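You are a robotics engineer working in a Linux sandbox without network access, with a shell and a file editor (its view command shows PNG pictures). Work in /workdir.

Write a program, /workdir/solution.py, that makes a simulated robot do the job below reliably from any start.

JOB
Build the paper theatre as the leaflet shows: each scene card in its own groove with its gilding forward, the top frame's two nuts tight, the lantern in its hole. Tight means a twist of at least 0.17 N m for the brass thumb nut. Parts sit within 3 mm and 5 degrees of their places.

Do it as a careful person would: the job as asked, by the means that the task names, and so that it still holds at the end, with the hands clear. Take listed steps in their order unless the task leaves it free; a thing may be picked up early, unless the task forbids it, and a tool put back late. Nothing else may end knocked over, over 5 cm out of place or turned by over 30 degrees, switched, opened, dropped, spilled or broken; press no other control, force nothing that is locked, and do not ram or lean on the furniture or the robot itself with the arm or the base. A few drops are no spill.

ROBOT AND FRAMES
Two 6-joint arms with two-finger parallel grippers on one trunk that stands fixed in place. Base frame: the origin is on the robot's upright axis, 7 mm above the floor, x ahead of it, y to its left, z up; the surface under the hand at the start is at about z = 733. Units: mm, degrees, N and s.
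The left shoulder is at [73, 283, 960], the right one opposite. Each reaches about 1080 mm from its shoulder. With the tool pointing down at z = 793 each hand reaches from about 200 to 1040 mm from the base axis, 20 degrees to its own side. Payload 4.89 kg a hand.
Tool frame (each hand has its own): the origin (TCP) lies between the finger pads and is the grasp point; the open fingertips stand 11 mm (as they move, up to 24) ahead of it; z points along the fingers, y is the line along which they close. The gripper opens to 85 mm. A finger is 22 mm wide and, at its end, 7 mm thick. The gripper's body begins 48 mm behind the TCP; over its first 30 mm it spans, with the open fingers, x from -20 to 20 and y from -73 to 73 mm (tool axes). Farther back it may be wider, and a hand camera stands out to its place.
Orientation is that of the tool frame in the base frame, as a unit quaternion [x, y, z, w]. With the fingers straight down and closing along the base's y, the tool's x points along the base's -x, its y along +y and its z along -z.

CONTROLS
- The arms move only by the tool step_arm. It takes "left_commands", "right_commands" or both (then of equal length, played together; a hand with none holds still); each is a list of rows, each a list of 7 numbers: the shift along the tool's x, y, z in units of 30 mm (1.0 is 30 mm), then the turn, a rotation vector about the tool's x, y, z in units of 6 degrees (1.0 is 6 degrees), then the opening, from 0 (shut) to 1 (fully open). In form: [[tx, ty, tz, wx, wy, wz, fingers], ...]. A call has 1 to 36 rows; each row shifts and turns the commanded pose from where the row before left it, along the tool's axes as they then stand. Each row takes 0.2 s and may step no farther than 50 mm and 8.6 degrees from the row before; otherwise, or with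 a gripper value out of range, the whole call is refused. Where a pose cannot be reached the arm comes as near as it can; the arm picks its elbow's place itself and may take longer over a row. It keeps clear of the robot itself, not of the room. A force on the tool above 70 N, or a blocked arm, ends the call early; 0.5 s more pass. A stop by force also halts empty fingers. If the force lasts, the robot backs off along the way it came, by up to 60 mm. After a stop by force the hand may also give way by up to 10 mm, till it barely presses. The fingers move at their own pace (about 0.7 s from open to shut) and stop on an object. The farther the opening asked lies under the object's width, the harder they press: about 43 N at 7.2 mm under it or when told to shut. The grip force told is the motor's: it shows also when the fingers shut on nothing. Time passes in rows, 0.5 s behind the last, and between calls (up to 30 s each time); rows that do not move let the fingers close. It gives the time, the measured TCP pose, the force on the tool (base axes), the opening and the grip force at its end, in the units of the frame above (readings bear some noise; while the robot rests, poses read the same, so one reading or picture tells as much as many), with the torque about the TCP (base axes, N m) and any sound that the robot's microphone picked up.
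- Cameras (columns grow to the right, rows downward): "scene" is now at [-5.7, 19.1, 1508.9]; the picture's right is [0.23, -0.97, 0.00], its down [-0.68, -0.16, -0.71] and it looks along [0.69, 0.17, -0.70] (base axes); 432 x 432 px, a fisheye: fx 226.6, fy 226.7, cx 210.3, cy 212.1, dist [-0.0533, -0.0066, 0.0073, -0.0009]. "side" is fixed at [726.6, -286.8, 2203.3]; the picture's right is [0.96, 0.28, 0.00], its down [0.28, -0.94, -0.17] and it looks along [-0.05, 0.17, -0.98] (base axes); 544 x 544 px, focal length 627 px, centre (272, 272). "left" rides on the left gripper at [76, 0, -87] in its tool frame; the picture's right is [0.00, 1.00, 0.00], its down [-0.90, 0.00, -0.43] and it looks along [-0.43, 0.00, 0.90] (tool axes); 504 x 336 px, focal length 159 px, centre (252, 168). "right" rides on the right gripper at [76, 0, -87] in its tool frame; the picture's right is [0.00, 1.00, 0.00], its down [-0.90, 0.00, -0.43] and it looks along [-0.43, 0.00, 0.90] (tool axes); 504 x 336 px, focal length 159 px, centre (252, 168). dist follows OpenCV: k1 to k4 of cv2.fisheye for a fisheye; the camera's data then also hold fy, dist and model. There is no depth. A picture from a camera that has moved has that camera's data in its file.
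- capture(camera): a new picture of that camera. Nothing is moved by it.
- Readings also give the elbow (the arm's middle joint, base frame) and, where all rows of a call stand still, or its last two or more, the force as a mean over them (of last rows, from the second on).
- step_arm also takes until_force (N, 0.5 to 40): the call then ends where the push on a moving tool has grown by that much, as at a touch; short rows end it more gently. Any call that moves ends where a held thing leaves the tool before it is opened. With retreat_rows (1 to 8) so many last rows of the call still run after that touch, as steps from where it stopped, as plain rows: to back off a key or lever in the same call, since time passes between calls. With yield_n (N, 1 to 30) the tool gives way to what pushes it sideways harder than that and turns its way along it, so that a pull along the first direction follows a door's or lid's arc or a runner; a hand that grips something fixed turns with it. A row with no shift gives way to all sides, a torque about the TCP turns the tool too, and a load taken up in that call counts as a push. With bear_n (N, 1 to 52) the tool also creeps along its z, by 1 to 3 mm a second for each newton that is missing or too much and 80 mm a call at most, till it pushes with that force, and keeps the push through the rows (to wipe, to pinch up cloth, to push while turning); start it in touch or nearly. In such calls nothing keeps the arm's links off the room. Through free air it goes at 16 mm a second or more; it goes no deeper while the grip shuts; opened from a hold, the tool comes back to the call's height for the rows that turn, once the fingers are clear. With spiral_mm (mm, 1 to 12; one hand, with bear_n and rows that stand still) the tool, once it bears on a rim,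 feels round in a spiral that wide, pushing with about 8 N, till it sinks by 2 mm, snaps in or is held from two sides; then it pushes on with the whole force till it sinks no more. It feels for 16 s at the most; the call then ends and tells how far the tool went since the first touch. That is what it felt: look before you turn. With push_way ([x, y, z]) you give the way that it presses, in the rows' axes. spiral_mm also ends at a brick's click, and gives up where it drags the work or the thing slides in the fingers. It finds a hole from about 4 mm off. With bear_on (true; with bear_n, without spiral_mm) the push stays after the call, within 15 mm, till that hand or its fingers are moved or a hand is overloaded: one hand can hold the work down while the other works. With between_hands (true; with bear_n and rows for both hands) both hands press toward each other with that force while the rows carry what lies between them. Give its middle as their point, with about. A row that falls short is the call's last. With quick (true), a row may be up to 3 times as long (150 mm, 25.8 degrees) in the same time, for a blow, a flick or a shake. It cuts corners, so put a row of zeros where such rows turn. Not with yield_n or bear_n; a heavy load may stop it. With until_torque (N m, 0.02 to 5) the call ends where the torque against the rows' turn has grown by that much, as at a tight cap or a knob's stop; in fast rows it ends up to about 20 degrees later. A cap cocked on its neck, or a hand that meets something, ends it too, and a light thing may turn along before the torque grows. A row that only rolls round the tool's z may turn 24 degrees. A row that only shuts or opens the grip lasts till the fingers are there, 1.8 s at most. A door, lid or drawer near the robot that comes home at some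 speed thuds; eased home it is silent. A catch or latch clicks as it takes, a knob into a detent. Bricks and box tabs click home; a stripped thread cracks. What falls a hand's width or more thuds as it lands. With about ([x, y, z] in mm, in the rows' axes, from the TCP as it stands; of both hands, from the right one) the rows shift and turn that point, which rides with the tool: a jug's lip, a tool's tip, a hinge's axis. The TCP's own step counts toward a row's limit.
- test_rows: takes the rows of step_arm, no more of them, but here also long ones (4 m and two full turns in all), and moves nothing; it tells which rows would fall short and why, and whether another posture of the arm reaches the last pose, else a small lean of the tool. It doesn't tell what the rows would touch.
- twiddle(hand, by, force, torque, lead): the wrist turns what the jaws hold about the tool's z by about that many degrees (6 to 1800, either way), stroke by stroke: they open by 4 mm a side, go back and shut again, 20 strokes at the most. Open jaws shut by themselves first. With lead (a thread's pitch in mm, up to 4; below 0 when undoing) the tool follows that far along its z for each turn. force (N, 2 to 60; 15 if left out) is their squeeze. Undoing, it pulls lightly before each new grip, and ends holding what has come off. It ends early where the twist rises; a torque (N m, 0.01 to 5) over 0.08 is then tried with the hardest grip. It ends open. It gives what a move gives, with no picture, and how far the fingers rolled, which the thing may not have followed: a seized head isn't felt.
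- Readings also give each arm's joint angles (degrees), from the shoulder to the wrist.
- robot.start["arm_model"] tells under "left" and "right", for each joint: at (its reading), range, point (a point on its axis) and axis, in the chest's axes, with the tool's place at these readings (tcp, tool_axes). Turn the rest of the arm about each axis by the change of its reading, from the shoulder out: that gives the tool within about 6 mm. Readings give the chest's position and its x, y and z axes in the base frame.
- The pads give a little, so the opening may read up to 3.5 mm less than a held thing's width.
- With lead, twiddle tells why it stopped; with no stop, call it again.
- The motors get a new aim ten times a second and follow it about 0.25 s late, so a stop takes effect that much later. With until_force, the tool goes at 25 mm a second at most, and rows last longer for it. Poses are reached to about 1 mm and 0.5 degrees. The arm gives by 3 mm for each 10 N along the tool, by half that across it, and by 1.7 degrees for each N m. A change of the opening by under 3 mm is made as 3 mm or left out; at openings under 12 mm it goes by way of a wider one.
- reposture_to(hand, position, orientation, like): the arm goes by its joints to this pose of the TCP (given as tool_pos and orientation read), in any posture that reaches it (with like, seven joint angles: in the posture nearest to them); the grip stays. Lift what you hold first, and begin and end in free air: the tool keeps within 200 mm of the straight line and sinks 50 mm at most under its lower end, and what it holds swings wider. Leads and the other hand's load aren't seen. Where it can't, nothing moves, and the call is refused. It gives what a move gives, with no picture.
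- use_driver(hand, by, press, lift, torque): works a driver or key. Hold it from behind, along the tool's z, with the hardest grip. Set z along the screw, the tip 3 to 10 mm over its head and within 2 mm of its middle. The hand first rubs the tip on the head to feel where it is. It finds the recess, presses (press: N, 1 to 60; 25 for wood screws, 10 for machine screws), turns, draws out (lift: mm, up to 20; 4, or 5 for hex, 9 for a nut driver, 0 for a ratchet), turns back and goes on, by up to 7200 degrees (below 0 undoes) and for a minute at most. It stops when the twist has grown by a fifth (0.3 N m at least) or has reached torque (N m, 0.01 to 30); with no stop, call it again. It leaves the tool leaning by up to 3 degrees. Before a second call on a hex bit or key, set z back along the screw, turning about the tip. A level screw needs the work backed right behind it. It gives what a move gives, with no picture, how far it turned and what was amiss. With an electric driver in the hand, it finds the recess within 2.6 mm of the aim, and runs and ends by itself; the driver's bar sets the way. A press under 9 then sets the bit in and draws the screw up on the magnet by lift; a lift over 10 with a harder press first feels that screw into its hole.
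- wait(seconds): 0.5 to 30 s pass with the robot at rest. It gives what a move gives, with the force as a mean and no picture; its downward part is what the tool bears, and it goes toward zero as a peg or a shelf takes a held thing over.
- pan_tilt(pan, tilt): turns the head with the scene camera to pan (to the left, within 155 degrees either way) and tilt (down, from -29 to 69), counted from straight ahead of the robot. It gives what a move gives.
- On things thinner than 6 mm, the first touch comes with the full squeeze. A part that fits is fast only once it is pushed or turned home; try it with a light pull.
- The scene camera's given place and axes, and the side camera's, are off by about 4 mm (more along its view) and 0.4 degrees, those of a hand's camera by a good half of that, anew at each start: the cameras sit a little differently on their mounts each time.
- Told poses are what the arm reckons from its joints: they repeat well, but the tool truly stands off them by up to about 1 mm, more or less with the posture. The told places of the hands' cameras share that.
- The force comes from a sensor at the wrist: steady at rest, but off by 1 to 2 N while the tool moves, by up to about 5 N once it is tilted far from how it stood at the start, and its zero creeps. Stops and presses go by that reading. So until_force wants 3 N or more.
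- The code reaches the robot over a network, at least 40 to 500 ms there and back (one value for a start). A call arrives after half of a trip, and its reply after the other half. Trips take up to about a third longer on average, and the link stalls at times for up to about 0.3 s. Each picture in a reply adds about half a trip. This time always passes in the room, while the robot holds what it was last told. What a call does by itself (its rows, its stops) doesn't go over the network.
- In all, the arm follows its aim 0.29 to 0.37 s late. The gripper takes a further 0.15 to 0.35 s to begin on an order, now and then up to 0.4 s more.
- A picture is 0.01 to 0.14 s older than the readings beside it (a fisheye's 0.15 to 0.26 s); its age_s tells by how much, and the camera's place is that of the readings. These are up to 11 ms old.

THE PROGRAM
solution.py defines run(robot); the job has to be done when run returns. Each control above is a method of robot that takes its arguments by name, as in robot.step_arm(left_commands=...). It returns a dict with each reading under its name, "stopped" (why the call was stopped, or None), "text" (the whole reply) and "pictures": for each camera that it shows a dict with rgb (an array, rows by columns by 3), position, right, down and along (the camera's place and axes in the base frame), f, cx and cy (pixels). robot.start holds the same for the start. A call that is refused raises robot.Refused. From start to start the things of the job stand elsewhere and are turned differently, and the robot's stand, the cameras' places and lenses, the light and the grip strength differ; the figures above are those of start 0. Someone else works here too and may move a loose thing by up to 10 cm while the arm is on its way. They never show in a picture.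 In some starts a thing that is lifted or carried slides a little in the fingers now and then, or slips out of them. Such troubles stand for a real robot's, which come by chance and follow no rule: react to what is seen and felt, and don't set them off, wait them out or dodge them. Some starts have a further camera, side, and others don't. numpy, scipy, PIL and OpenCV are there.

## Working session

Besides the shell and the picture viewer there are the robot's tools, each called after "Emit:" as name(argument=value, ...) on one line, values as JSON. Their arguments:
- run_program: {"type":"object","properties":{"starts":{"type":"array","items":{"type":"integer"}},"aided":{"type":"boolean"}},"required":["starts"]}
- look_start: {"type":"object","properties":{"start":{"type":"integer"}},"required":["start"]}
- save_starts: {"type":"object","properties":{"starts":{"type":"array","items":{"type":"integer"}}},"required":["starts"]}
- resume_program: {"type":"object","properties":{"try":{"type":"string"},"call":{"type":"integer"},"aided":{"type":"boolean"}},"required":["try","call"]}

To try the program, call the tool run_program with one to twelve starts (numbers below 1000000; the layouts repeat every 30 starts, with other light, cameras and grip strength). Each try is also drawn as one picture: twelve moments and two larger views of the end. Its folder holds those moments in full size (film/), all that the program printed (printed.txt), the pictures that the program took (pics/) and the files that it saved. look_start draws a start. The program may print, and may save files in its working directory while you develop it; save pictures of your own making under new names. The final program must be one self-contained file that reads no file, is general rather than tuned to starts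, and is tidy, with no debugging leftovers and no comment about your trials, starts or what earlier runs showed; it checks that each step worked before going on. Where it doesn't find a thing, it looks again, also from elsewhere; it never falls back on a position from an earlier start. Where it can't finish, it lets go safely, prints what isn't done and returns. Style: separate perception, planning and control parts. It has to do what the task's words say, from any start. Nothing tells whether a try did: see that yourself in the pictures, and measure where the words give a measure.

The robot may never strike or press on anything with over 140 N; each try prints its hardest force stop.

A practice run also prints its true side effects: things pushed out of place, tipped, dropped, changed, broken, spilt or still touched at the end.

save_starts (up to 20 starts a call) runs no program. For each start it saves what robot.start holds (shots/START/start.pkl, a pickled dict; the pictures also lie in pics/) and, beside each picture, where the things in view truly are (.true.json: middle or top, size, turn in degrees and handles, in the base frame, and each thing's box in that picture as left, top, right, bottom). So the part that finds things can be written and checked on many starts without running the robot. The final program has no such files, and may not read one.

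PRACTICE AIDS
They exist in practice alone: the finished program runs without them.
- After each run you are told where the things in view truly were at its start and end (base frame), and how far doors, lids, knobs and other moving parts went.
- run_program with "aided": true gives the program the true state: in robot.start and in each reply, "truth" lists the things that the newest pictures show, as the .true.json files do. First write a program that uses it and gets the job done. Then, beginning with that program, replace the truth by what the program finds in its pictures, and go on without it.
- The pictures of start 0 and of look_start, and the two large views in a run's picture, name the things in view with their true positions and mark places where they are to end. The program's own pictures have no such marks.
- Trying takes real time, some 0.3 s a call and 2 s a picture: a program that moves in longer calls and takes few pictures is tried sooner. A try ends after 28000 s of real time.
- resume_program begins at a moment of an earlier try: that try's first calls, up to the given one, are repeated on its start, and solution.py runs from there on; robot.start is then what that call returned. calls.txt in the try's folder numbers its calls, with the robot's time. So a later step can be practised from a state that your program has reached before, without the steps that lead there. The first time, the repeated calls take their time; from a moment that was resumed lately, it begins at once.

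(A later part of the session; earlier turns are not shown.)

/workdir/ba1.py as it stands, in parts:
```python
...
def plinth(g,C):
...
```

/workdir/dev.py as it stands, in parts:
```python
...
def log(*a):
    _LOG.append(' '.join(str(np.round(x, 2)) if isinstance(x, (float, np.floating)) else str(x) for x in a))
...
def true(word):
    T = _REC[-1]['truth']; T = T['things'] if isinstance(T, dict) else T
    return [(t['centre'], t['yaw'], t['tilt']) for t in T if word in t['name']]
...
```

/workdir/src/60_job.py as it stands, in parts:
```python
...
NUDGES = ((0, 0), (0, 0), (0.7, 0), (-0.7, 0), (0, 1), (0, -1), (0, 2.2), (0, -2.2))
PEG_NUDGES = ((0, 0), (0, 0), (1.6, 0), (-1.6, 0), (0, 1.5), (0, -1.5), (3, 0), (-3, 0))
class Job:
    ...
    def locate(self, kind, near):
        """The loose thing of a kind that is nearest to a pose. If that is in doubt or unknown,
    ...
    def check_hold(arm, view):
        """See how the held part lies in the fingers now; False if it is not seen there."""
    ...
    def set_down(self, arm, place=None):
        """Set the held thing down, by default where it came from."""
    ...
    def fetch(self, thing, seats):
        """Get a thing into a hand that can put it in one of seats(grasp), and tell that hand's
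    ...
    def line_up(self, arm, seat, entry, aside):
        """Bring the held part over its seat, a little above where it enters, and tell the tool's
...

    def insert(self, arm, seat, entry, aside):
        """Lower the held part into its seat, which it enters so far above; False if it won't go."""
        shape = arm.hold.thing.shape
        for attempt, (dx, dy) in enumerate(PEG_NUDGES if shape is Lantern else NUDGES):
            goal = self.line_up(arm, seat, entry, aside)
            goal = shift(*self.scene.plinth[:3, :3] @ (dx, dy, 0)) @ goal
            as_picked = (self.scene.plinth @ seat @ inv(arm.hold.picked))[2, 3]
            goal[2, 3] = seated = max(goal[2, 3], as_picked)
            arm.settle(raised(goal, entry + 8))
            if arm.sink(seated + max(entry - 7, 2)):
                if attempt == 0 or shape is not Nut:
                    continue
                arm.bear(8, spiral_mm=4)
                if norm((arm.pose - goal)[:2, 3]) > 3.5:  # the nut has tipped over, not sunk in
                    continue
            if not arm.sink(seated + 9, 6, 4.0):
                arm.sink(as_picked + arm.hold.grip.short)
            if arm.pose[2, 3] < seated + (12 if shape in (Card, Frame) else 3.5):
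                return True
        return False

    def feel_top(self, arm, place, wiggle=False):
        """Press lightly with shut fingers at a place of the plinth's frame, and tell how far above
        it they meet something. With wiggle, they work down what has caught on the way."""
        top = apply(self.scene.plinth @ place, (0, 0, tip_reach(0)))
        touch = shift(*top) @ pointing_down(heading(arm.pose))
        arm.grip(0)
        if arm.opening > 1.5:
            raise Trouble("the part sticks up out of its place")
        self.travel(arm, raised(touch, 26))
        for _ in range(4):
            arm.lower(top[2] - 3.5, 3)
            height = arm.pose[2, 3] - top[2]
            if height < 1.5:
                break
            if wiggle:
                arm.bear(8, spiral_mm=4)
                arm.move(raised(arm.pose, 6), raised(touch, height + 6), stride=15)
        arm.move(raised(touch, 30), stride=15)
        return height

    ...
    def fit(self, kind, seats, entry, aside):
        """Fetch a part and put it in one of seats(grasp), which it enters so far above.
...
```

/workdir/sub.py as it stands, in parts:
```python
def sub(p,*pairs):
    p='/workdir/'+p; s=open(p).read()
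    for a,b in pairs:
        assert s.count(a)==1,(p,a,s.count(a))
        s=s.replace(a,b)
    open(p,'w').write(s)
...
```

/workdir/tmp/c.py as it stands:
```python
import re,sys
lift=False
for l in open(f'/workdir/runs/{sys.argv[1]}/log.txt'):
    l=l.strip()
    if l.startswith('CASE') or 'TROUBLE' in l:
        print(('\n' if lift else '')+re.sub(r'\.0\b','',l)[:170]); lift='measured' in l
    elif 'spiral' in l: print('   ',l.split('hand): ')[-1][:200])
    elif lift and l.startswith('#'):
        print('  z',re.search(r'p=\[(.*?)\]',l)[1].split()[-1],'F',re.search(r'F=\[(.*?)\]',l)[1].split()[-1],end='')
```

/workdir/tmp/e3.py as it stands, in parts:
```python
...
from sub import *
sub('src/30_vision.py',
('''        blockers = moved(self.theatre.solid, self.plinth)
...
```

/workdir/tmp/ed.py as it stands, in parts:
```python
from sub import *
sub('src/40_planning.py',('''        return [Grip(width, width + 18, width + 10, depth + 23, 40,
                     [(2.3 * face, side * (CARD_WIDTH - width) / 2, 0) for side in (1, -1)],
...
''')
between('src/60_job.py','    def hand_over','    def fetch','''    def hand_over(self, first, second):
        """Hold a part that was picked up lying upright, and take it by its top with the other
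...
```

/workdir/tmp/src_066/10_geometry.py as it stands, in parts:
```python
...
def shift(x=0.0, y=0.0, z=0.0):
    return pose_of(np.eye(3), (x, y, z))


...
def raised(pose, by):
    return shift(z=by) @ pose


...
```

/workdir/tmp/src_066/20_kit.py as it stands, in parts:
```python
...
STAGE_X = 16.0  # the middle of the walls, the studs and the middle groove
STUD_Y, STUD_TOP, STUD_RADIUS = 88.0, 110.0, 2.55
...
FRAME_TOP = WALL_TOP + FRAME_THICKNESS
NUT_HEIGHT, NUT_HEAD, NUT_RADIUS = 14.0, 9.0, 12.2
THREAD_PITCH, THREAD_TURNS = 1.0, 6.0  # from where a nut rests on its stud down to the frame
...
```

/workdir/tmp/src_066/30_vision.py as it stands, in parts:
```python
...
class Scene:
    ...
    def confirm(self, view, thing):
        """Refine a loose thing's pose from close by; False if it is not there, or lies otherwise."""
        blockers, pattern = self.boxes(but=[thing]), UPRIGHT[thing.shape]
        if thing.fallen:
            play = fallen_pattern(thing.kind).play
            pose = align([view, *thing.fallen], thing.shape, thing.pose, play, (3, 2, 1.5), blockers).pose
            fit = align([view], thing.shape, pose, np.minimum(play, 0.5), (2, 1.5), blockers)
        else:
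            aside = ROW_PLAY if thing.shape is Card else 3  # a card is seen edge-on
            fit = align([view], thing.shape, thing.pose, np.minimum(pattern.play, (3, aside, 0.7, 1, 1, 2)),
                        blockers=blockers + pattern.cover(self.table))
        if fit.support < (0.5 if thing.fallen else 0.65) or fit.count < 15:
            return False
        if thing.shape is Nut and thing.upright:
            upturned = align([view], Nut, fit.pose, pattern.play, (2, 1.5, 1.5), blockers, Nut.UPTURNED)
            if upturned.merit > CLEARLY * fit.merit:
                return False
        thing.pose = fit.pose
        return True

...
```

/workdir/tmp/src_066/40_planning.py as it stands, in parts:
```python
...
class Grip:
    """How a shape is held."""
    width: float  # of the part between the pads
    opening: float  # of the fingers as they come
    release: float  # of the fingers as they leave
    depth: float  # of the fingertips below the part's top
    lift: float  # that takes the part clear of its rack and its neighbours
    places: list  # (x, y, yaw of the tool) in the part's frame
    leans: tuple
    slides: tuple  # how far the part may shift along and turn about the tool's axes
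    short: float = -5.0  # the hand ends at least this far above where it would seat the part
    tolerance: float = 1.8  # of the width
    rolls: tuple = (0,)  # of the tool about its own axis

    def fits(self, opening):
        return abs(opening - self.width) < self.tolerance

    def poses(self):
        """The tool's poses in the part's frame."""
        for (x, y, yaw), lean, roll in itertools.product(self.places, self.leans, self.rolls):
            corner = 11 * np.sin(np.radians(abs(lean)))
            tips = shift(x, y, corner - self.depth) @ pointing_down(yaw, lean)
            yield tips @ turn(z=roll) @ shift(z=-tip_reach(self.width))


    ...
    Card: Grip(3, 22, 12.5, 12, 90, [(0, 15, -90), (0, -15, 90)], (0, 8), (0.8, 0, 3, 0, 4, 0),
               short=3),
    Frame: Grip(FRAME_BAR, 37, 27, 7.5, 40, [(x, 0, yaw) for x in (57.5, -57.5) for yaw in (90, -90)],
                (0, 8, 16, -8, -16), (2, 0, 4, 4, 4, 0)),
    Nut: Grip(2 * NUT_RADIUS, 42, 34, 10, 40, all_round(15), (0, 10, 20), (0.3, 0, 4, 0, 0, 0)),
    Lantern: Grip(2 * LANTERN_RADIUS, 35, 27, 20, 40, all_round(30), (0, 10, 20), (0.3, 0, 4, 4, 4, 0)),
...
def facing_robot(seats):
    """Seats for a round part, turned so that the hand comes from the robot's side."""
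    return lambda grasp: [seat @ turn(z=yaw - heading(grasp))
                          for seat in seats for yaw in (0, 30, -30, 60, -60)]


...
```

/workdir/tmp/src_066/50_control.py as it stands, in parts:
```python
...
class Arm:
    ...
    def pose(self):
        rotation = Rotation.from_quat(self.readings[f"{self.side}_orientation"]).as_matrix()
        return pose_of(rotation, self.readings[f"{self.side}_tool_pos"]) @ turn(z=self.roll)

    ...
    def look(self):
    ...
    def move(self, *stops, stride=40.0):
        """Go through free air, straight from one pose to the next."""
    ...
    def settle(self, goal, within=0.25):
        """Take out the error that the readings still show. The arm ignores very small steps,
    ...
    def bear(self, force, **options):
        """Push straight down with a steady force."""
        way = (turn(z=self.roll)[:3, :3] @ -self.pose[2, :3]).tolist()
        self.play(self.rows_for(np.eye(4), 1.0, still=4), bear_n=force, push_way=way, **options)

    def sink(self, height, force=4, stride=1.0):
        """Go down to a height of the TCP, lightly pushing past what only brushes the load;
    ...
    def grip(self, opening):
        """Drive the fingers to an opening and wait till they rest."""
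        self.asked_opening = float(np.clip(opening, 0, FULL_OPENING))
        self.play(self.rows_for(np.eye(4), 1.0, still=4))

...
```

```bash
cd /workdir && cat > tmp/e.py <<'EOF'
from sub import *
s=open('src/60_job.py').read()
a=s.index('    def insert(self'); b=s.index('    def feel_top(self')
s=s[:a]+'''    def seat_heights(self, hold, seat):
        """The TCP's height with the held part in its seat: if it still lay in the fingers as it was
        picked up, and as far as it has slid down since."""
        heights = [(self.scene.plinth @ seat @ inv(held))[2, 3] for held in (hold.picked, hold.measured)]
        return heights[0], max(heights)

    def insert(self, arm, seat, entry, aside):
        """Lower the held part into its seat, which it enters so far above; False if it won't go."""
        hold, shape = arm.hold, arm.hold.thing.shape
        for attempt, (dx, dy) in enumerate(PEG_NUDGES if shape is Lantern else NUDGES):
            goal = self.line_up(arm, seat, entry, aside)
            goal = shift(*self.scene.plinth[:3, :3] @ (dx, dy, 0)) @ goal
            as_picked, goal[2, 3] = self.seat_heights(hold, seat)
            arm.settle(raised(goal, entry + 8))
            if not arm.sink(goal[2, 3] + max(entry - 7, 2)):
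                if not arm.sink(goal[2, 3] + 9, 6, 4.0):
                    arm.sink(as_picked + hold.grip.short)
            elif shape is Nut:
                self.check_hold(arm, arm.look())  # it may have slid, and be on its stud already
                _, goal[2, 3] = self.seat_heights(hold, seat)
                if attempt and arm.pose[2, 3] > goal[2, 3] + hold.grip.drop:
                    arm.bear(8, spiral_mm=4)
            *off, above = (arm.pose - goal)[:3, 3]
            if above < hold.grip.drop and norm(off) < 6.5:
                return True
            arm.move(raised(arm.pose, max(entry + 8 - above, 8)), stride=1.5)  # lest the theatre come along
        return False

'''+s[b:]
open('src/60_job.py','w').write(s)
sub('src/40_planning.py',
("""    tolerance: float = 1.8  # of the width
""","""    drop: float = 3.5  # let go at most this far above its seat, the part slides home
    tolerance: float = 1.8  # of the width
"""),
("""               short=3),""","""               short=3, drop=12),"""),
("""(0, 8, 16, -8, -16), (2, 0, 4, 4, 4, 0)),""","""(0, 8, 16, -8, -16), (2, 0, 4, 4, 4, 0), drop=12),"""),
("""(0, 10, 20), (0.3, 0, 4, 0, 0, 0)),""","""(0, 10, 20), (0.3, 0, 4, 0, 0, 0), drop=4),"""))
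sub('src/30_vision.py',
("""        if fit.support < (0.5 if thing.fallen else 0.65) or fit.count < 15:
""","""        if fit.support < (0.5 if thing.fallen else 0.78 if thing.shape is Nut else 0.65) or fit.count < 15:
"""))
EOF
PYTHONPATH=. python3 tmp/e.py; grep -n "Grip(" src/*.py | cut -c1-170; awk 'length>110' src/*.py
cat > exp/np2.py <<'EOF'
def resumed(job):
    sc = job.scene
    top = FRAME_TOP + THREAD_TURNS * THREAD_PITCH + NUT_HEIGHT
    seats = facing_robot([shift(STAGE_X, STUD_Y, top)])
    thing = job.locate("nut", sc.plinth @ seats(np.eye(4))[0])
    plan = job.fetch(thing, seats); arm = plan.arm
    lu = job.line_up
    # (dx, dy): wrong aim on every try; dz: the last look missed a slide of so much
    for dx, dy, dz in ((0, 0, 3.2), (0, 0, 5), (0, 0, 7), (3.9, 0, 0), (0.5, -0.5, 0), (-0.5, 0.5, 0), (6, 0, 0)):
        count = [0]; picked = arm.hold.picked
        def wrong(*a):
            g = lu(*a); count[0] += 1
            if dz and count[0] == 1:
                arm.hold.measured = shift(z=-dz) @ arm.hold.measured; arm.hold.picked = shift(z=-dz) @ picked
            return shift(dx, dy) @ g if count[0] < 3 else g
        job.line_up = wrong
        log('CASE', dx, dy, dz)
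        r = job.insert(arm, plan.seat, 7, -25); arm.hold.picked = picked
        v = arm.look(); log('CASE result', r, count, true('nut'), true('frame'))
        arm.move(raised(arm.pose, 15), stride=1.5)
        v = arm.look(); log('CASE lifted', true('nut'), true('frame'))
    job.set_down(arm)
EOF
python3 mkres.py 033_start36 325 exp/np2.py
```

```text
src/40_planning.py:75:    Wall: Grip(14, 34, 24, 30, 90, [(0, 28, -90), (0, -28, 90)], (0, 10, 20), (1, 0, 4, 0, 4, 0)),
src/40_planning.py:76:    Card: Grip(3, 22, 12.5, 12, 90, [(0, 15, -90), (0, -15, 90)], (0, 8), (0.8, 0, 3, 0, 4, 0),
src/40_planning.py:78:    Frame: Grip(FRAME_BAR, 37, 27, 7.5, 40, [(x, 0, yaw) for x in (57.5, -57.5) for yaw in (90, -90)],
src/40_planning.py:80:    Nut: Grip(2 * NUT_RADIUS, 42, 34, 10, 40, all_round(15), (0, 10, 20), (0.3, 0, 4, 0, 0, 0), drop=4),
src/40_planning.py:81:    Lantern: Grip(2 * LANTERN_RADIUS, 35, 27, 20, 40, all_round(30), (0, 10, 20), (0.3, 0, 4, 4, 4, 0)),
src/40_planning.py:101:        grips += [Grip(2 * LANTERN_POST, 16, 20, 51.5, 40, [(x, 0, yaw)], (sense * lean,), slides,
src/40_planning.py:106:        grips += [Grip(width, width + 12, width + 10, height - 18, 40,
src/40_planning.py:113:            grips.append(Grip(width, width + 18, width + 10, depth + 23, 40, [place], (-lean * face,),
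src/40_planning.py:199:    post = Grip(2 * LANTERN_POST, 14, 20, 42, 40, sides, (60, 75, 90, 105, 120), RESCUE_SLIDES,
/workdir/runs/033_start36 ('fit_nut', 1)
```

Emit:
resume_program(try="033_start36", call=325, aided=true)

```text
start 36: the program ran to its end; ended at 956 s after 181 calls; force stops 0; side effects: none; picture: runs/071_start36/film.png
truly, at the start (base frame, mm): grooved wall middle [607.0, 175.0, 801.0], turned -175.0 degrees; grooved wall middle [608.0, -297.0, 801.0], turned -175.0 degrees; sky scene card middle [559.0, -301.0, 796.0], turned -85.0 degrees; hill scene card middle [519.0, 167.0, 796.0], turned -85.0 degrees; town scene card middle [440.0, 160.0, 796.0], turned -85.0 degrees; forest scene card middle [520.0, -305.0, 796.0], turned -85.0 degrees; fence scene card middle [558.0, 170.0, 796.0], turned -85.0 degrees; curtain scene card middle [482.0, -308.0, 796.0], turned -85.0 degrees; arch scene card middle [478.0, 163.0, 796.0], turned -85.0 degrees; top frame middle [722.0, -293.0, 752.0], turned -76.0 degrees; toy street lantern middle [561.0, -422.0, 787.0], turned -85.0 degrees; brass thumb nut middle [625.0, 350.0, 755.0], turned -24.0 degrees; brass thumb nut middle [756.0, -9.0, 755.0], turned -42.0 degrees; theatre plinth middle [590.0, -63.0, 812.0], turned -85.0 degrees; leaflet middle [923.0, -11.0, 881.0], turned -78.0 degrees; fibre paste jar lid middle [953.0, 491.0, 810.0], turned -81.0 degrees
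truly, at the end (base frame, mm): grooved wall middle [599.0, 8.0, 806.0], turned -85.0 degrees; grooved wall middle [611.0, -129.0, 806.0], turned 95.0 degrees; sky scene card middle [653.0, -57.0, 809.0], turned -85.0 degrees; hill scene card middle [637.0, -58.0, 809.0], turned -85.0 degrees; town scene card middle [620.0, -59.0, 809.0], turned -85.0 degrees; forest scene card middle [605.0, -61.0, 809.0], turned -85.0 degrees; fence scene card middle [589.0, -62.0, 809.0], turned -85.0 degrees; curtain scene card middle [573.0, -63.0, 809.0], turned -85.0 degrees; arch scene card middle [557.0, -66.0, 809.0], turned -85.0 degrees; top frame middle [605.0, -60.0, 858.0], turned 95.0 degrees; toy street lantern middle [561.0, -422.0, 787.0], turned -85.0 degrees; brass thumb nut middle [625.0, 350.0, 755.0], turned -26.0 degrees; brass thumb nut middle [613.0, -148.0, 876.0], turned 18.0 degrees; fibre paste jar middle [953.0, 491.0, 781.0], turned -81.0 degrees; theatre plinth middle [589.0, -62.0, 812.0], turned -85.0 degrees
```

```bash
cd /workdir && python3 tmp/c.py 071_start36
```

```text
CASE 0 0 3.2
CASE result True [1] [([598, 26, 876], -24, 0), ([614, -149, 876], 18, 0)] [([607, -61, 858], 95, 0)]
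CASE lifted [([598, 26, 890], -24, 0), ([614, -149, 876], 18, 0)] [([607, -61, 858], 95, 0)]
CASE 0 0 5
CASE result True [1] [([598, 26, 876], -24, 0), ([614, -149, 876], 18, 0)] [([607, -61, 858], 95, 0)]
CASE lifted [([598, 26, 889], -24, 0), ([614, -149, 876], 18, 0)] [([606, -61, 858], 95, 0)]
CASE 0 0 7
CASE result True [1] [([597, 27, 876], -24, 0), ([614, -148, 876], 18, 0)] [([606, -60, 858], 95, 0)]
CASE lifted [([598, 27, 889], -24, 0), ([614, -148, 876], 18, 0)] [([606, -60, 858], 95, 0)]
CASE 3.9 0 0
    it sank and bears again, or is held from two sides the left tool went since the first touch: [-4.1, 0.3, -7.1]
CASE result True [2] [([597, 27, 876], -24, 0), ([613, -148, 876], 18, 0)] [([606, -60, 858], 95, 0)]
CASE lifted [([597, 27, 891], -24, 0), ([613, -148, 876], 18, 0)] [([606, -60, 858], 95, 0)]
CASE 0.5 -0.5 0
CASE result True [1] [([597, 26, 876], -24, 0), ([613, -149, 876], 18, 0)] [([606, -61, 858], 95, 0)]
CASE lifted [([598, 26, 890], -24, 0), ([613, -149, 876], 18, 0)] [([606, -61, 858], 95, 0)]
CASE -0.5 0.5 0
CASE result True [1] [([597, 27, 876], -25, 0), ([613, -148, 876], 18, 0)] [([605, -60, 859], 95, 0)]
CASE lifted [([597, 28, 889], -25, 0), ([613, -148, 876], 18, 0)] [([605, -60, 859], 95, 0)]
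CASE 6 0 0
    it sank and bears again, or is held from two sides the left tool went since the first touch: [10.4, 2.6, -12.9]
CASE result True [3] [([597, 27, 876], -25, 0), ([613, -148, 876], 18, 0)] [([606, -60, 858], 95, 0)]
CASE lifted [([598, 27, 889], -25, 0), ([613, -148, 876], 18, 0)] [([605, -60, 858], 95, 0)]
```

```bash
cd /workdir && ./build.sh && wc -l solution.py && cat build.sh
```

```text
2147 solution.py
#!/bin/bash
# build.sh [final | extra files...]
cd /workdir
if [ "$1" = final ]; then cat src/*.py > solution.py; else cat src/*.py "$@" dev.py > solution.py; fi
python3 -c "import ast;ast.parse(open('solution.py').read())"
```

Emit:
run_program(starts=[113,114,115,116,117,118,119,120,121,122,123,124])

```text
start 113: the program ran to its end; ended at 1513 s after 494 calls; force stops 0; side effects: none; picture: runs/072_start113/film.png
truly, at the start (base frame, mm): grooved wall middle [661.0, 94.0, 799.0], turned 174.0 degrees; grooved wall middle [573.0, -370.0, 799.0], turned 174.0 degrees; sky scene card middle [524.0, -365.0, 794.0], turned -96.0 degrees; hill scene card middle [574.0, 103.0, 794.0], turned -96.0 degrees; town scene card middle [494.0, 111.0, 794.0], turned -96.0 degrees; forest scene card middle [485.0, -361.0, 794.0], turned -96.0 degrees; fence scene card middle [612.0, 99.0, 794.0], turned -96.0 degrees; curtain scene card middle [447.0, -357.0, 794.0], turned -96.0 degrees; arch scene card middle [533.0, 107.0, 794.0], turned -96.0 degrees; top frame middle [698.0, -366.0, 751.0], turned -98.0 degrees; toy street lantern middle [503.0, -483.0, 785.0], turned -96.0 degrees; brass thumb nut middle [459.0, -61.0, 753.0], turned 131.0 degrees; brass thumb nut middle [499.0, 310.0, 753.0], turned 11.0 degrees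; theatre plinth middle [599.0, -136.0, 810.0], turned -96.0 degrees; leaflet middle [898.0, -243.0, 879.0], turned -97.0 degrees
truly, at the end (base frame, mm): grooved wall middle [622.0, -70.0, 804.0], turned -96.0 degrees; grooved wall middle [607.0, -207.0, 804.0], turned 84.0 degrees; sky scene card middle [662.0, -143.0, 807.0], turned -96.0 degrees; hill scene card middle [646.0, -142.0, 807.0], turned -96.0 degrees; town scene card middle [630.0, -141.0, 807.0], turned -96.0 degrees; forest scene card middle [614.0, -139.0, 807.0], turned -96.0 degrees; fence scene card middle [598.0, -137.0, 807.0], turned -96.0 degrees; curtain scene card middle [582.0, -136.0, 807.0], turned -96.0 degrees; arch scene card middle [567.0, -133.0, 807.0], turned -96.0 degrees; top frame middle [614.0, -138.0, 857.0], turned 84.0 degrees; toy street lantern middle [532.0, -87.0, 791.0], turned 174.0 degrees; brass thumb nut middle [605.0, -225.0, 868.0], turned -11.0 degrees; brass thumb nut middle [623.0, -50.0, 868.0], turned -29.0 degrees
The theatre is built.

start 114: the program ran to its end; ended at 1379 s after 467 calls; force stops 0; side effects: none; picture: runs/072_start114/film.png
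truly, at the start (base frame, mm): grooved wall middle [743.0, 206.0, 783.0], turned -177.0 degrees; grooved wall middle [730.0, -266.0, 783.0], turned -177.0 degrees; sky scene card middle [681.0, -268.0, 778.0], turned -87.0 degrees; hill scene card middle [655.0, 201.0, 778.0], turned -87.0 degrees; town scene card middle [575.0, 196.0, 778.0], turned -87.0 degrees; forest scene card middle [642.0, -271.0, 778.0], turned -87.0 degrees; fence scene card middle [694.0, 203.0, 778.0], turned -87.0 degrees; curtain scene card middle [604.0, -273.0, 778.0], turned -87.0 degrees; arch scene card middle [614.0, 198.0, 778.0], turned -87.0 degrees; top frame middle [838.0, -283.0, 734.0], turned -90.0 degrees; toy street lantern middle [679.0, -389.0, 769.0], turned -87.0 degrees; brass thumb nut middle [545.0, -26.0, 737.0], turned 130.0 degrees; brass thumb nut middle [811.0, 295.0, 737.0], turned 151.0 degrees; theatre plinth middle [718.0, -31.0, 794.0], turned -87.0 degrees
truly, at the end (base frame, mm): grooved wall middle [731.0, 39.0, 788.0], turned -87.0 degrees; grooved wall middle [738.0, -99.0, 788.0], turned 93.0 degrees; sky scene card middle [782.0, -28.0, 791.0], turned -87.0 degrees; hill scene card middle [766.0, -29.0, 791.0], turned -87.0 degrees; town scene card middle [750.0, -28.0, 791.0], turned -87.0 degrees; forest scene card middle [734.0, -29.0, 791.0], turned -87.0 degrees; fence scene card middle [718.0, -31.0, 791.0], turned -87.0 degrees; curtain scene card middle [702.0, -30.0, 791.0], turned -87.0 degrees; arch scene card middle [687.0, -32.0, 791.0], turned -87.0 degrees; top frame middle [734.0, -29.0, 840.0], turned -87.0 degrees; toy street lantern middle [645.0, 8.0, 774.0], turned -87.0 degrees; brass thumb nut middle [738.0, -118.0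, 852.0], turned 94.0 degrees; brass thumb nut middle [730.0, 58.0, 852.0], turned 114.0 degrees
The theatre is built.

start 115: the program ran to its end; ended at 1455 s after 510 calls; force stops 0; side effects: none; picture: runs/072_start115/film.png
truly, at the start (base frame, mm): grooved wall middle [725.0, 130.0, 802.0], turned 179.0 degrees; grooved wall middle [674.0, -339.0, 802.0], turned 179.0 degrees; sky scene card middle [625.0, -338.0, 797.0], turned -91.0 degrees; hill scene card middle [637.0, 132.0, 797.0], turned -91.0 degrees; town scene card middle [557.0, 134.0, 797.0], turned -91.0 degrees; forest scene card middle [586.0, -337.0, 797.0], turned -91.0 degrees; fence scene card middle [676.0, 131.0, 797.0], turned -91.0 degrees; curtain scene card middle [547.0, -336.0, 797.0], turned -91.0 degrees; arch scene card middle [596.0, 133.0, 797.0], turned -91.0 degrees; top frame middle [825.0, -384.0, 754.0], turned -90.0 degrees; toy street lantern middle [613.0, -458.0, 788.0], turned -91.0 degrees; brass thumb nut middle [700.0, 349.0, 756.0], turned 170.0 degrees; brass thumb nut middle [561.0, 11.0, 756.0], turned 85.0 degrees; theatre plinth middle [682.0, -104.0, 813.0], turned -91.0 degrees
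truly, at the end (base frame, mm): grooved wall middle [699.0, -35.0, 807.0], turned -91.0 degrees; grooved wall middle [696.0, -173.0, 807.0], turned 89.0 degrees; sky scene card middle [745.0, -106.0, 810.0], turned -91.0 degrees; hill scene card middle [729.0, -106.0, 810.0], turned -91.0 degrees; town scene card middle [713.0, -106.0, 810.0], turned -91.0 degrees; forest scene card middle [698.0, -105.0, 810.0], turned -92.0 degrees; fence scene card middle [682.0, -105.0, 810.0], turned -92.0 degrees; curtain scene card middle [666.0, -103.0, 810.0], turned -92.0 degrees; arch scene card middle [650.0, -103.0, 810.0], turned -92.0 degrees; top frame middle [697.0, -104.0, 860.0], turned 89.0 degrees; toy street lantern middle [612.0, -60.0, 794.0], turned -91.0 degrees; brass thumb nut middle [699.0, -16.0, 871.0], turned 129.0 degrees; brass thumb nut middle [695.0, -192.0, 871.0], turned 54.0 degrees
The theatre is built.

start 116: the program ran to its end; ended at 1388 s after 454 calls; force stops 0; side effects: none; picture: runs/072_start116/film.png
truly, at the start (base frame, mm): grooved wall middle [736.0, 304.0, 795.0], turned -174.0 degrees; grooved wall middle [749.0, -168.0, 795.0], turned -174.0 degrees; sky scene card middle [700.0, -174.0, 790.0], turned -84.0 degrees; hill scene card middle [649.0, 294.0, 790.0], turned -84.0 degrees; town scene card middle [569.0, 285.0, 790.0], turned -84.0 degrees; forest scene card middle [662.0, -178.0, 790.0], turned -84.0 degrees; fence scene card middle [687.0, 298.0, 790.0], turned -84.0 degrees; curtain scene card middle [623.0, -182.0, 790.0], turned -84.0 degrees; arch scene card middle [608.0, 289.0, 790.0], turned -84.0 degrees; top frame middle [935.0, -180.0, 746.0], turned 46.0 degrees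; toy street lantern middle [705.0, -294.0, 780.0], turned -84.0 degrees; brass thumb nut middle [818.0, 477.0, 749.0], turned -85.0 degrees; brass thumb nut middle [581.0, 396.0, 749.0], turned -65.0 degrees; theatre plinth middle [725.0, 66.0, 806.0], turned -84.0 degrees; leaflet middle [961.0, 210.0, 874.0], turned -95.0 degrees
truly, at the end (base frame, mm): grooved wall middle [732.0, 137.0, 800.0], turned -83.0 degrees; grooved wall middle [750.0, -1.0, 800.0], turned 97.0 degrees; sky scene card middle [788.0, 73.0, 803.0], turned -83.0 degrees; hill scene card middle [772.0, 71.0, 803.0], turned -83.0 degrees; town scene card middle [756.0, 70.0, 803.0], turned -83.0 degrees; forest scene card middle [741.0, 68.0, 803.0], turned -83.0 degrees; fence scene card middle [725.0, 66.0, 803.0], turned -83.0 degrees; curtain scene card middle [710.0, 63.0, 803.0], turned -83.0 degrees; arch scene card middle [693.0, 63.0, 803.0], turned -83.0 degrees; top frame middle [741.0, 68.0, 852.0], turned 97.0 degrees; toy street lantern middle [649.0, 98.0, 786.0], turned -83.0 degrees; brass thumb nut middle [730.0, 155.0, 864.0], turned -121.0 degrees; brass thumb nut middle [752.0, -19.0, 863.0], turned -45.0 degrees
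The theatre is built.

start 117: the program ran to its end; ended at 1471 s after 475 calls; force stops 0; side effects: none; picture: runs/072_start117/film.png
truly, at the start (base frame, mm): grooved wall middle [647.0, 193.0, 785.0], turned 180.0 degrees; grooved wall middle [606.0, -277.0, 785.0], turned 180.0 degrees; sky scene card middle [557.0, -277.0, 780.0], turned -90.0 degrees; hill scene card middle [559.0, 193.0, 780.0], turned -90.0 degrees; town scene card middle [479.0, 193.0, 780.0], turned -90.0 degrees; forest scene card middle [518.0, -277.0, 780.0], turned -90.0 degrees; fence scene card middle [598.0, 193.0, 780.0], turned -90.0 degrees; curtain scene card middle [480.0, -277.0, 780.0], turned -90.0 degrees; arch scene card middle [518.0, 193.0, 780.0], turned -90.0 degrees; top frame middle [719.0, -286.0, 736.0], turned 97.0 degrees; toy street lantern middle [548.0, -397.0, 770.0], turned -90.0 degrees; brass thumb nut middle [453.0, -35.0, 739.0], turned -127.0 degrees; brass thumb nut middle [593.0, 327.0, 739.0], turned 166.0 degrees; theatre plinth middle [609.0, -42.0, 796.0], turned -90.0 degrees
truly, at the end (base frame, mm): grooved wall middle [624.0, 28.0, 790.0], turned -90.0 degrees; grooved wall middle [624.0, -110.0, 790.0], turned 90.0 degrees; sky scene card middle [672.0, -40.0, 793.0], turned -90.0 degrees; hill scene card middle [656.0, -40.0, 793.0], turned -90.0 degrees; town scene card middle [640.0, -42.0, 793.0], turned -90.0 degrees; forest scene card middle [624.0, -40.0, 793.0], turned -90.0 degrees; fence scene card middle [608.0, -40.0, 793.0], turned -90.0 degrees; curtain scene card middle [592.0, -40.0, 793.0], turned -90.0 degrees; arch scene card middle [576.0, -42.0, 793.0], turned -90.0 degrees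; top frame middle [624.0, -41.0, 842.0], turned -90.0 degrees; toy street lantern middle [537.0, 1.0, 776.0], turned 31.0 degrees; brass thumb nut middle [624.0, -129.0, 854.0], turned -148.0 degrees; brass thumb nut middle [624.0, 47.0, 854.0], turned 130.0 degrees
The theatre is built.

start 118: the program ran to its end; ended at 1676 s after 500 calls; force stops 0; side effects: none; picture: runs/072_start118/film.png
truly, at the start (base frame, mm): grooved wall middle [775.0, 214.0, 788.0], turned -173.0 degrees; grooved wall middle [792.0, -258.0, 788.0], turned -173.0 degrees; sky scene card middle [743.0, -264.0, 783.0], turned -83.0 degrees; hill scene card middle [688.0, 203.0, 783.0], turned -83.0 degrees; town scene card middle [608.0, 194.0, 783.0], turned -83.0 degrees; forest scene card middle [704.0, -268.0, 783.0], turned -83.0 degrees; fence scene card middle [726.0, 208.0, 783.0], turned -83.0 degrees; curtain scene card middle [666.0, -273.0, 783.0], turned -83.0 degrees; arch scene card middle [647.0, 198.0, 783.0], turned -83.0 degrees; top frame middle [908.0, -417.0, 739.0], turned -179.0 degrees; toy street lantern middle [749.0, -384.0, 773.0], turned -83.0 degrees; brass thumb nut middle [616.0, 303.0, 742.0], turned -170.0 degrees; brass thumb nut middle [743.0, 415.0, 742.0], turned 164.0 degrees; theatre plinth middle [765.0, -24.0, 799.0], turned -83.0 degrees
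truly, at the end (base frame, mm): grooved wall middle [774.0, 47.0, 793.0], turned -84.0 degrees; grooved wall middle [789.0, -90.0, 793.0], turned 96.0 degrees; sky scene card middle [829.0, -17.0, 796.0], turned -84.0 degrees; hill scene card middle [813.0, -18.0, 796.0], turned -84.0 degrees; town scene card middle [797.0, -20.0, 796.0], turned -84.0 degrees; forest scene card middle [781.0, -23.0, 796.0], turned -84.0 degrees; fence scene card middle [766.0, -24.0, 796.0], turned -84.0 degrees; curtain scene card middle [750.0, -25.0, 796.0], turned -84.0 degrees; arch scene card middle [734.0, -27.0, 796.0], turned -84.0 degrees; top frame middle [782.0, -22.0, 845.0], turned 96.0 degrees; toy street lantern middle [690.0, 10.0, 779.0], turned -84.0 degrees; brass thumb nut middle [791.0, -110.0, 857.0], turned -140.0 degrees; brass thumb nut middle [772.0, 65.0, 857.0], turned 117.0 degrees
Looking for the wall again: the part slipped out of the right hand.
Looking for the hill again: the part slipped out of the left hand.
The theatre is built.

start 119: the program ran to its end; ended at 1388 s after 466 calls; force stops 0; side effects: none; picture: runs/072_start119/film.png
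truly, at the start (base frame, mm): grooved wall middle [786.0, 111.0, 785.0], turned -178.0 degrees; grooved wall middle [761.0, -360.0, 785.0], turned -178.0 degrees; sky scene card middle [712.0, -361.0, 780.0], turned -88.0 degrees; hill scene card middle [698.0, 109.0, 780.0], turned -88.0 degrees; town scene card middle [619.0, 106.0, 780.0], turned -88.0 degrees; forest scene card middle [673.0, -362.0, 780.0], turned -88.0 degrees; fence scene card middle [737.0, 110.0, 780.0], turned -88.0 degrees; curtain scene card middle [635.0, -364.0, 780.0], turned -88.0 degrees; arch scene card middle [657.0, 107.0, 780.0], turned -88.0 degrees; top frame middle [960.0, -451.0, 736.0], turned -145.0 degrees; toy street lantern middle [707.0, -481.0, 770.0], turned -88.0 degrees; brass thumb nut middle [764.0, 236.0, 739.0], turned 0.0 degrees; brass thumb nut middle [578.0, 63.0, 739.0], turned -48.0 degrees; theatre plinth middle [756.0, -125.0, 796.0], turned -88.0 degrees
truly, at the end (base frame, mm): grooved wall middle [769.0, -55.0, 790.0], turned -88.0 degrees; grooved wall middle [774.0, -193.0, 790.0], turned 92.0 degrees; sky scene card middle [819.0, -123.0, 793.0], turned -88.0 degrees; hill scene card middle [803.0, -124.0, 793.0], turned -88.0 degrees; town scene card middle [787.0, -123.0, 793.0], turned -88.0 degrees; forest scene card middle [771.0, -123.0, 793.0], turned -88.0 degrees; fence scene card middle [756.0, -124.0, 793.0], turned -88.0 degrees; curtain scene card middle [740.0, -125.0, 793.0], turned -88.0 degrees; arch scene card middle [724.0, -126.0, 793.0], turned -88.0 degrees; top frame middle [771.0, -123.0, 842.0], turned 92.0 degrees; toy street lantern middle [683.0, -85.0, 776.0], turned -88.0 degrees; brass thumb nut middle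 [768.0, -36.0, 854.0], turned -43.0 degrees; brass thumb nut middle [774.0, -212.0, 853.0], turned -108.0 degrees
The theatre is built.

start 120: the program ran to its end; ended at 1376 s after 474 calls; force stops 0; side effects: none; picture: runs/072_start120/film.png
truly, at the start (base frame, mm): grooved wall middle [695.0, 148.0, 786.0], turned -175.0 degrees; grooved wall middle [693.0, -324.0, 786.0], turned -175.0 degrees; sky scene card middle [644.0, -328.0, 781.0], turned -85.0 degrees; hill scene card middle [607.0, 140.0, 781.0], turned -85.0 degrees; town scene card middle [527.0, 134.0, 781.0], turned -85.0 degrees; forest scene card middle [605.0, -331.0, 781.0], turned -85.0 degrees; fence scene card middle [646.0, 144.0, 781.0], turned -85.0 degrees; curtain scene card middle [566.0, -334.0, 781.0], turned -85.0 degrees; arch scene card middle [566.0, 137.0, 781.0], turned -85.0 degrees; top frame middle [816.0, -374.0, 738.0], turned -96.0 degrees; toy street lantern middle [645.0, -448.0, 772.0], turned -85.0 degrees; brass thumb nut middle [752.0, 199.0, 740.0], turned 108.0 degrees; brass thumb nut middle [654.0, 334.0, 740.0], turned 66.0 degrees; theatre plinth middle [676.0, -90.0, 797.0], turned -85.0 degrees
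truly, at the end (base frame, mm): grooved wall middle [687.0, -19.0, 791.0], turned -85.0 degrees; grooved wall middle [698.0, -156.0, 791.0], turned 95.0 degrees; sky scene card middle [740.0, -83.0, 794.0], turned -85.0 degrees; hill scene card middle [724.0, -85.0, 794.0], turned -85.0 degrees; town scene card middle [708.0, -86.0, 794.0], turned -85.0 degrees; forest scene card middle [692.0, -87.0, 794.0], turned -85.0 degrees; fence scene card middle [677.0, -89.0, 794.0], turned -85.0 degrees; curtain scene card middle [661.0, -90.0, 794.0], turned -85.0 degrees; arch scene card middle [645.0, -92.0, 794.0], turned -85.0 degrees; top frame middle [692.0, -88.0, 844.0], turned -85.0 degrees; toy street lantern middle [602.0, -53.0, 778.0], turned -85.0 degrees; brass thumb nut middle [700.0, -175.0, 855.0], turned 64.0 degrees; brass thumb nut middle [685.0, 0.0, 855.0], turned 29.0 degrees
The theatre is built.

start 121: the program ran to its end; ended at 1467 s after 487 calls; force stops 0; side effects: none; picture: runs/072_start121/film.png
truly, at the start (base frame, mm): grooved wall middle [729.0, 329.0, 784.0], turned -176.0 degrees; grooved wall middle [722.0, -142.0, 784.0], turned -176.0 degrees; sky scene card middle [673.0, -146.0, 779.0], turned -86.0 degrees; hill scene card middle [641.0, 323.0, 779.0], turned -86.0 degrees; town scene card middle [561.0, 318.0, 779.0], turned -86.0 degrees; forest scene card middle [634.0, -148.0, 779.0], turned -86.0 degrees; fence scene card middle [680.0, 326.0, 779.0], turned -86.0 degrees; curtain scene card middle [595.0, -151.0, 779.0], turned -86.0 degrees; arch scene card middle [600.0, 320.0, 779.0], turned -86.0 degrees; top frame middle [829.0, -150.0, 736.0], turned -86.0 degrees; toy street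 lantern middle [673.0, -266.0, 770.0], turned -86.0 degrees; brass thumb nut middle [616.0, 447.0, 738.0], turned -164.0 degrees; brass thumb nut middle [530.0, 419.0, 738.0], turned 72.0 degrees; theatre plinth middle [707.0, 92.0, 795.0], turned -86.0 degrees
truly, at the end (base frame, mm): grooved wall middle [719.0, 162.0, 789.0], turned -86.0 degrees; grooved wall middle [728.0, 24.0, 789.0], turned 94.0 degrees; sky scene card middle [771.0, 97.0, 792.0], turned -86.0 degrees; hill scene card middle [755.0, 96.0, 792.0], turned -86.0 degrees; town scene card middle [740.0, 94.0, 792.0], turned -86.0 degrees; forest scene card middle [724.0, 93.0, 792.0], turned -86.0 degrees; fence scene card middle [708.0, 93.0, 792.0], turned -86.0 degrees; curtain scene card middle [692.0, 91.0, 792.0], turned -86.0 degrees; arch scene card middle [676.0, 90.0, 792.0], turned -86.0 degrees; top frame middle [723.0, 94.0, 841.0], turned 93.0 degrees; toy street lantern middle [635.0, 130.0, 776.0], turned -87.0 degrees; brass thumb nut middle [729.0, 5.0, 853.0], turned 156.0 degrees; brass thumb nut middle [718.0, 181.0, 853.0], turned 88.0 degrees
The theatre is built.

start 122: the program ran to its end; ended at 1484 s after 508 calls; force stops 0; side effects: none; picture: runs/072_start122/film.png
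truly, at the start (base frame, mm): grooved wall middle [740.0, 140.0, 787.0], turned -176.0 degrees; grooved wall middle [731.0, -331.0, 787.0], turned -176.0 degrees; sky scene card middle [682.0, -334.0, 782.0], turned -86.0 degrees; hill scene card middle [653.0, 135.0, 782.0], turned -86.0 degrees; town scene card middle [573.0, 130.0, 782.0], turned -86.0 degrees; forest scene card middle [643.0, -337.0, 782.0], turned -86.0 degrees; fence scene card middle [691.0, 137.0, 782.0], turned -86.0 degrees; curtain scene card middle [604.0, -339.0, 782.0], turned -86.0 degrees; arch scene card middle [612.0, 132.0, 782.0], turned -86.0 degrees; top frame middle [871.0, -354.0, 738.0], turned -63.0 degrees; toy street lantern middle [680.0, -455.0, 772.0], turned -86.0 degrees; brass thumb nut middle [583.0, -76.0, 741.0], turned -114.0 degrees; brass thumb nut middle [531.0, 218.0, 741.0], turned 111.0 degrees; theatre plinth middle [718.0, -97.0, 798.0], turned -86.0 degrees
truly, at the end (base frame, mm): grooved wall middle [730.0, -27.0, 792.0], turned -86.0 degrees; grooved wall middle [738.0, -165.0, 792.0], turned 94.0 degrees; sky scene card middle [781.0, -92.0, 795.0], turned -86.0 degrees; hill scene card middle [766.0, -94.0, 795.0], turned -86.0 degrees; town scene card middle [750.0, -95.0, 795.0], turned -86.0 degrees; forest scene card middle [734.0, -96.0, 795.0], turned -86.0 degrees; fence scene card middle [718.0, -96.0, 795.0], turned -86.0 degrees; curtain scene card middle [702.0, -97.0, 795.0], turned -86.0 degrees; arch scene card middle [686.0, -100.0, 795.0], turned -86.0 degrees; top frame middle [734.0, -95.0, 844.0], turned -86.0 degrees; toy street lantern middle [645.0, -60.0, 778.0], turned -86.0 degrees; brass thumb nut middle [739.0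, -184.0, 855.0], turned -158.0 degrees; brass thumb nut middle [728.0, -8.0, 856.0], turned 120.0 degrees
Looking for the sky again: the part slipped out of the right hand.
The theatre is built.

start 123: the program ran to its end; ended at 1463 s after 522 calls; force stops 0; side effects: none; picture: runs/072_start123/film.png
truly, at the start (base frame, mm): grooved wall middle [701.0, 197.0, 786.0], turned 179.0 degrees; grooved wall middle [650.0, -272.0, 786.0], turned 179.0 degrees; sky scene card middle [600.0, -271.0, 781.0], turned -91.0 degrees; hill scene card middle [613.0, 199.0, 781.0], turned -91.0 degrees; town scene card middle [533.0, 201.0, 781.0], turned -91.0 degrees; forest scene card middle [562.0, -270.0, 781.0], turned -91.0 degrees; fence scene card middle [652.0, 198.0, 781.0], turned -91.0 degrees; curtain scene card middle [523.0, -269.0, 781.0], turned -91.0 degrees; arch scene card middle [572.0, 200.0, 781.0], turned -91.0 degrees; top frame middle [751.0, -280.0, 737.0], turned -85.0 degrees; toy street lantern middle [589.0, -391.0, 771.0], turned -91.0 degrees; brass thumb nut middle [655.0, 314.0, 740.0], turned -162.0 degrees; brass thumb nut middle [529.0, 346.0, 740.0], turned -61.0 degrees; theatre plinth middle [657.0, -37.0, 797.0], turned -91.0 degrees; leaflet middle [978.0, -176.0, 865.0], turned -86.0 degrees
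truly, at the end (base frame, mm): grooved wall middle [675.0, 32.0, 791.0], turned -91.0 degrees; grooved wall middle [672.0, -106.0, 791.0], turned 89.0 degrees; sky scene card middle [721.0, -39.0, 794.0], turned -91.0 degrees; hill scene card middle [706.0, -39.0, 794.0], turned -91.0 degrees; town scene card middle [690.0, -38.0, 794.0], turned -91.0 degrees; forest scene card middle [674.0, -38.0, 794.0], turned -91.0 degrees; fence scene card middle [658.0, -37.0, 794.0], turned -91.0 degrees; curtain scene card middle [642.0, -35.0, 794.0], turned -91.0 degrees; arch scene card middle [626.0, -37.0, 794.0], turned -91.0 degrees; top frame middle [674.0, -38.0, 843.0], turned -92.0 degrees; toy street lantern middle [587.0, 6.0, 777.0], turned -91.0 degrees; brass thumb nut middle [672.0, -125.0, 855.0], turned 140.0 degrees; brass thumb nut middle [676.0, 51.0, 855.0], turned -105.0 degrees
The theatre is built.

start 124: the program ran to its end; ended at 1499 s after 485 calls; force stops 0; side effects: none; picture: runs/072_start124/film.png
truly, at the start (base frame, mm): grooved wall middle [662.0, 205.0, 795.0], turned -175.0 degrees; grooved wall middle [663.0, -267.0, 795.0], turned -175.0 degrees; sky scene card middle [614.0, -271.0, 790.0], turned -85.0 degrees; hill scene card middle [574.0, 197.0, 790.0], turned -85.0 degrees; town scene card middle [495.0, 190.0, 790.0], turned -85.0 degrees; forest scene card middle [575.0, -275.0, 790.0], turned -85.0 degrees; fence scene card middle [613.0, 200.0, 790.0], turned -85.0 degrees; curtain scene card middle [536.0, -278.0, 790.0], turned -85.0 degrees; arch scene card middle [533.0, 194.0, 790.0], turned -85.0 degrees; top frame middle [760.0, -252.0, 746.0], turned -91.0 degrees; toy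 street lantern middle [615.0, -392.0, 780.0], turned -85.0 degrees; brass thumb nut middle [606.0, 462.0, 749.0], turned -169.0 degrees; brass thumb nut middle [784.0, 69.0, 749.0], turned 166.0 degrees; theatre plinth middle [644.0, -33.0, 806.0], turned -85.0 degrees
truly, at the end (base frame, mm): grooved wall middle [655.0, 37.0, 800.0], turned -85.0 degrees; grooved wall middle [666.0, -100.0, 800.0], turned 95.0 degrees; sky scene card middle [708.0, -27.0, 803.0], turned -85.0 degrees; hill scene card middle [692.0, -30.0, 803.0], turned -85.0 degrees; town scene card middle [676.0, -30.0, 803.0], turned -85.0 degrees; forest scene card middle [660.0, -31.0, 803.0], turned -85.0 degrees; fence scene card middle [644.0, -33.0, 803.0], turned -85.0 degrees; curtain scene card middle [629.0, -35.0, 803.0], turned -85.0 degrees; arch scene card middle [613.0, -35.0, 803.0], turned -85.0 degrees; top frame middle [660.0, -31.0, 852.0], turned 95.0 degrees; toy street lantern middle [570.0, 3.0, 786.0], turned -85.0 degrees; brass thumb nut middle [653.0, 56.0, 864.0], turned 152.0 degrees; brass thumb nut middle [668.0, -119.0, 864.0], turned -110.0 degrees
The theatre is built.
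```

```bash
cd /workdir && python3 sm.py 072 | head -60
```

```text
072_start113 [nut -1@328 p2 h1 ] | lantern@469 [] cpu 36.36
072_start114 [wall -1@47 p1 h2 ] | lantern@442 [] cpu 30.04
072_start115 [wall 1@24 p1 h4 ] [wall -1@88 p1 h3 ] | lantern@484 [] cpu 31.98
072_start116  | lantern@428 [] cpu 30.92
072_start117  | lantern@448 [] cpu 32.53
072_start118 [wall -1@47 p2 h1 EVENT#58] [card hill@127 p2 h1 EVENT#135] | lantern@478 [] cpu 50.16
072_start119 [nut -1@305 p1 h2 ] | lantern@441 [] cpu 30.4
072_start120 [wall -1@47 p1 h2 ] [nut -1@320 p2 h1 gone324] | lantern@449 [] cpu 36.76
072_start121 [wall 1@23 p1 h2 ] [wall -1@64 p1 h2 ] | lantern@460 [] cpu 31.03
072_start122 [wall -1@47 p1 h4 ] [card sky@113 p2 h1 EVENT#124] | lantern@486 [] cpu 35.15
072_start123 [wall -1@49 p1 h2 ] [nut 1@359 p2 h2 ] | lantern@495 [] cpu 35.6
072_start124 [wall 1@23 p1 h2 ] [nut 1@360 p2 h1 gone363] | lantern@465 [] cpu 33.8
```

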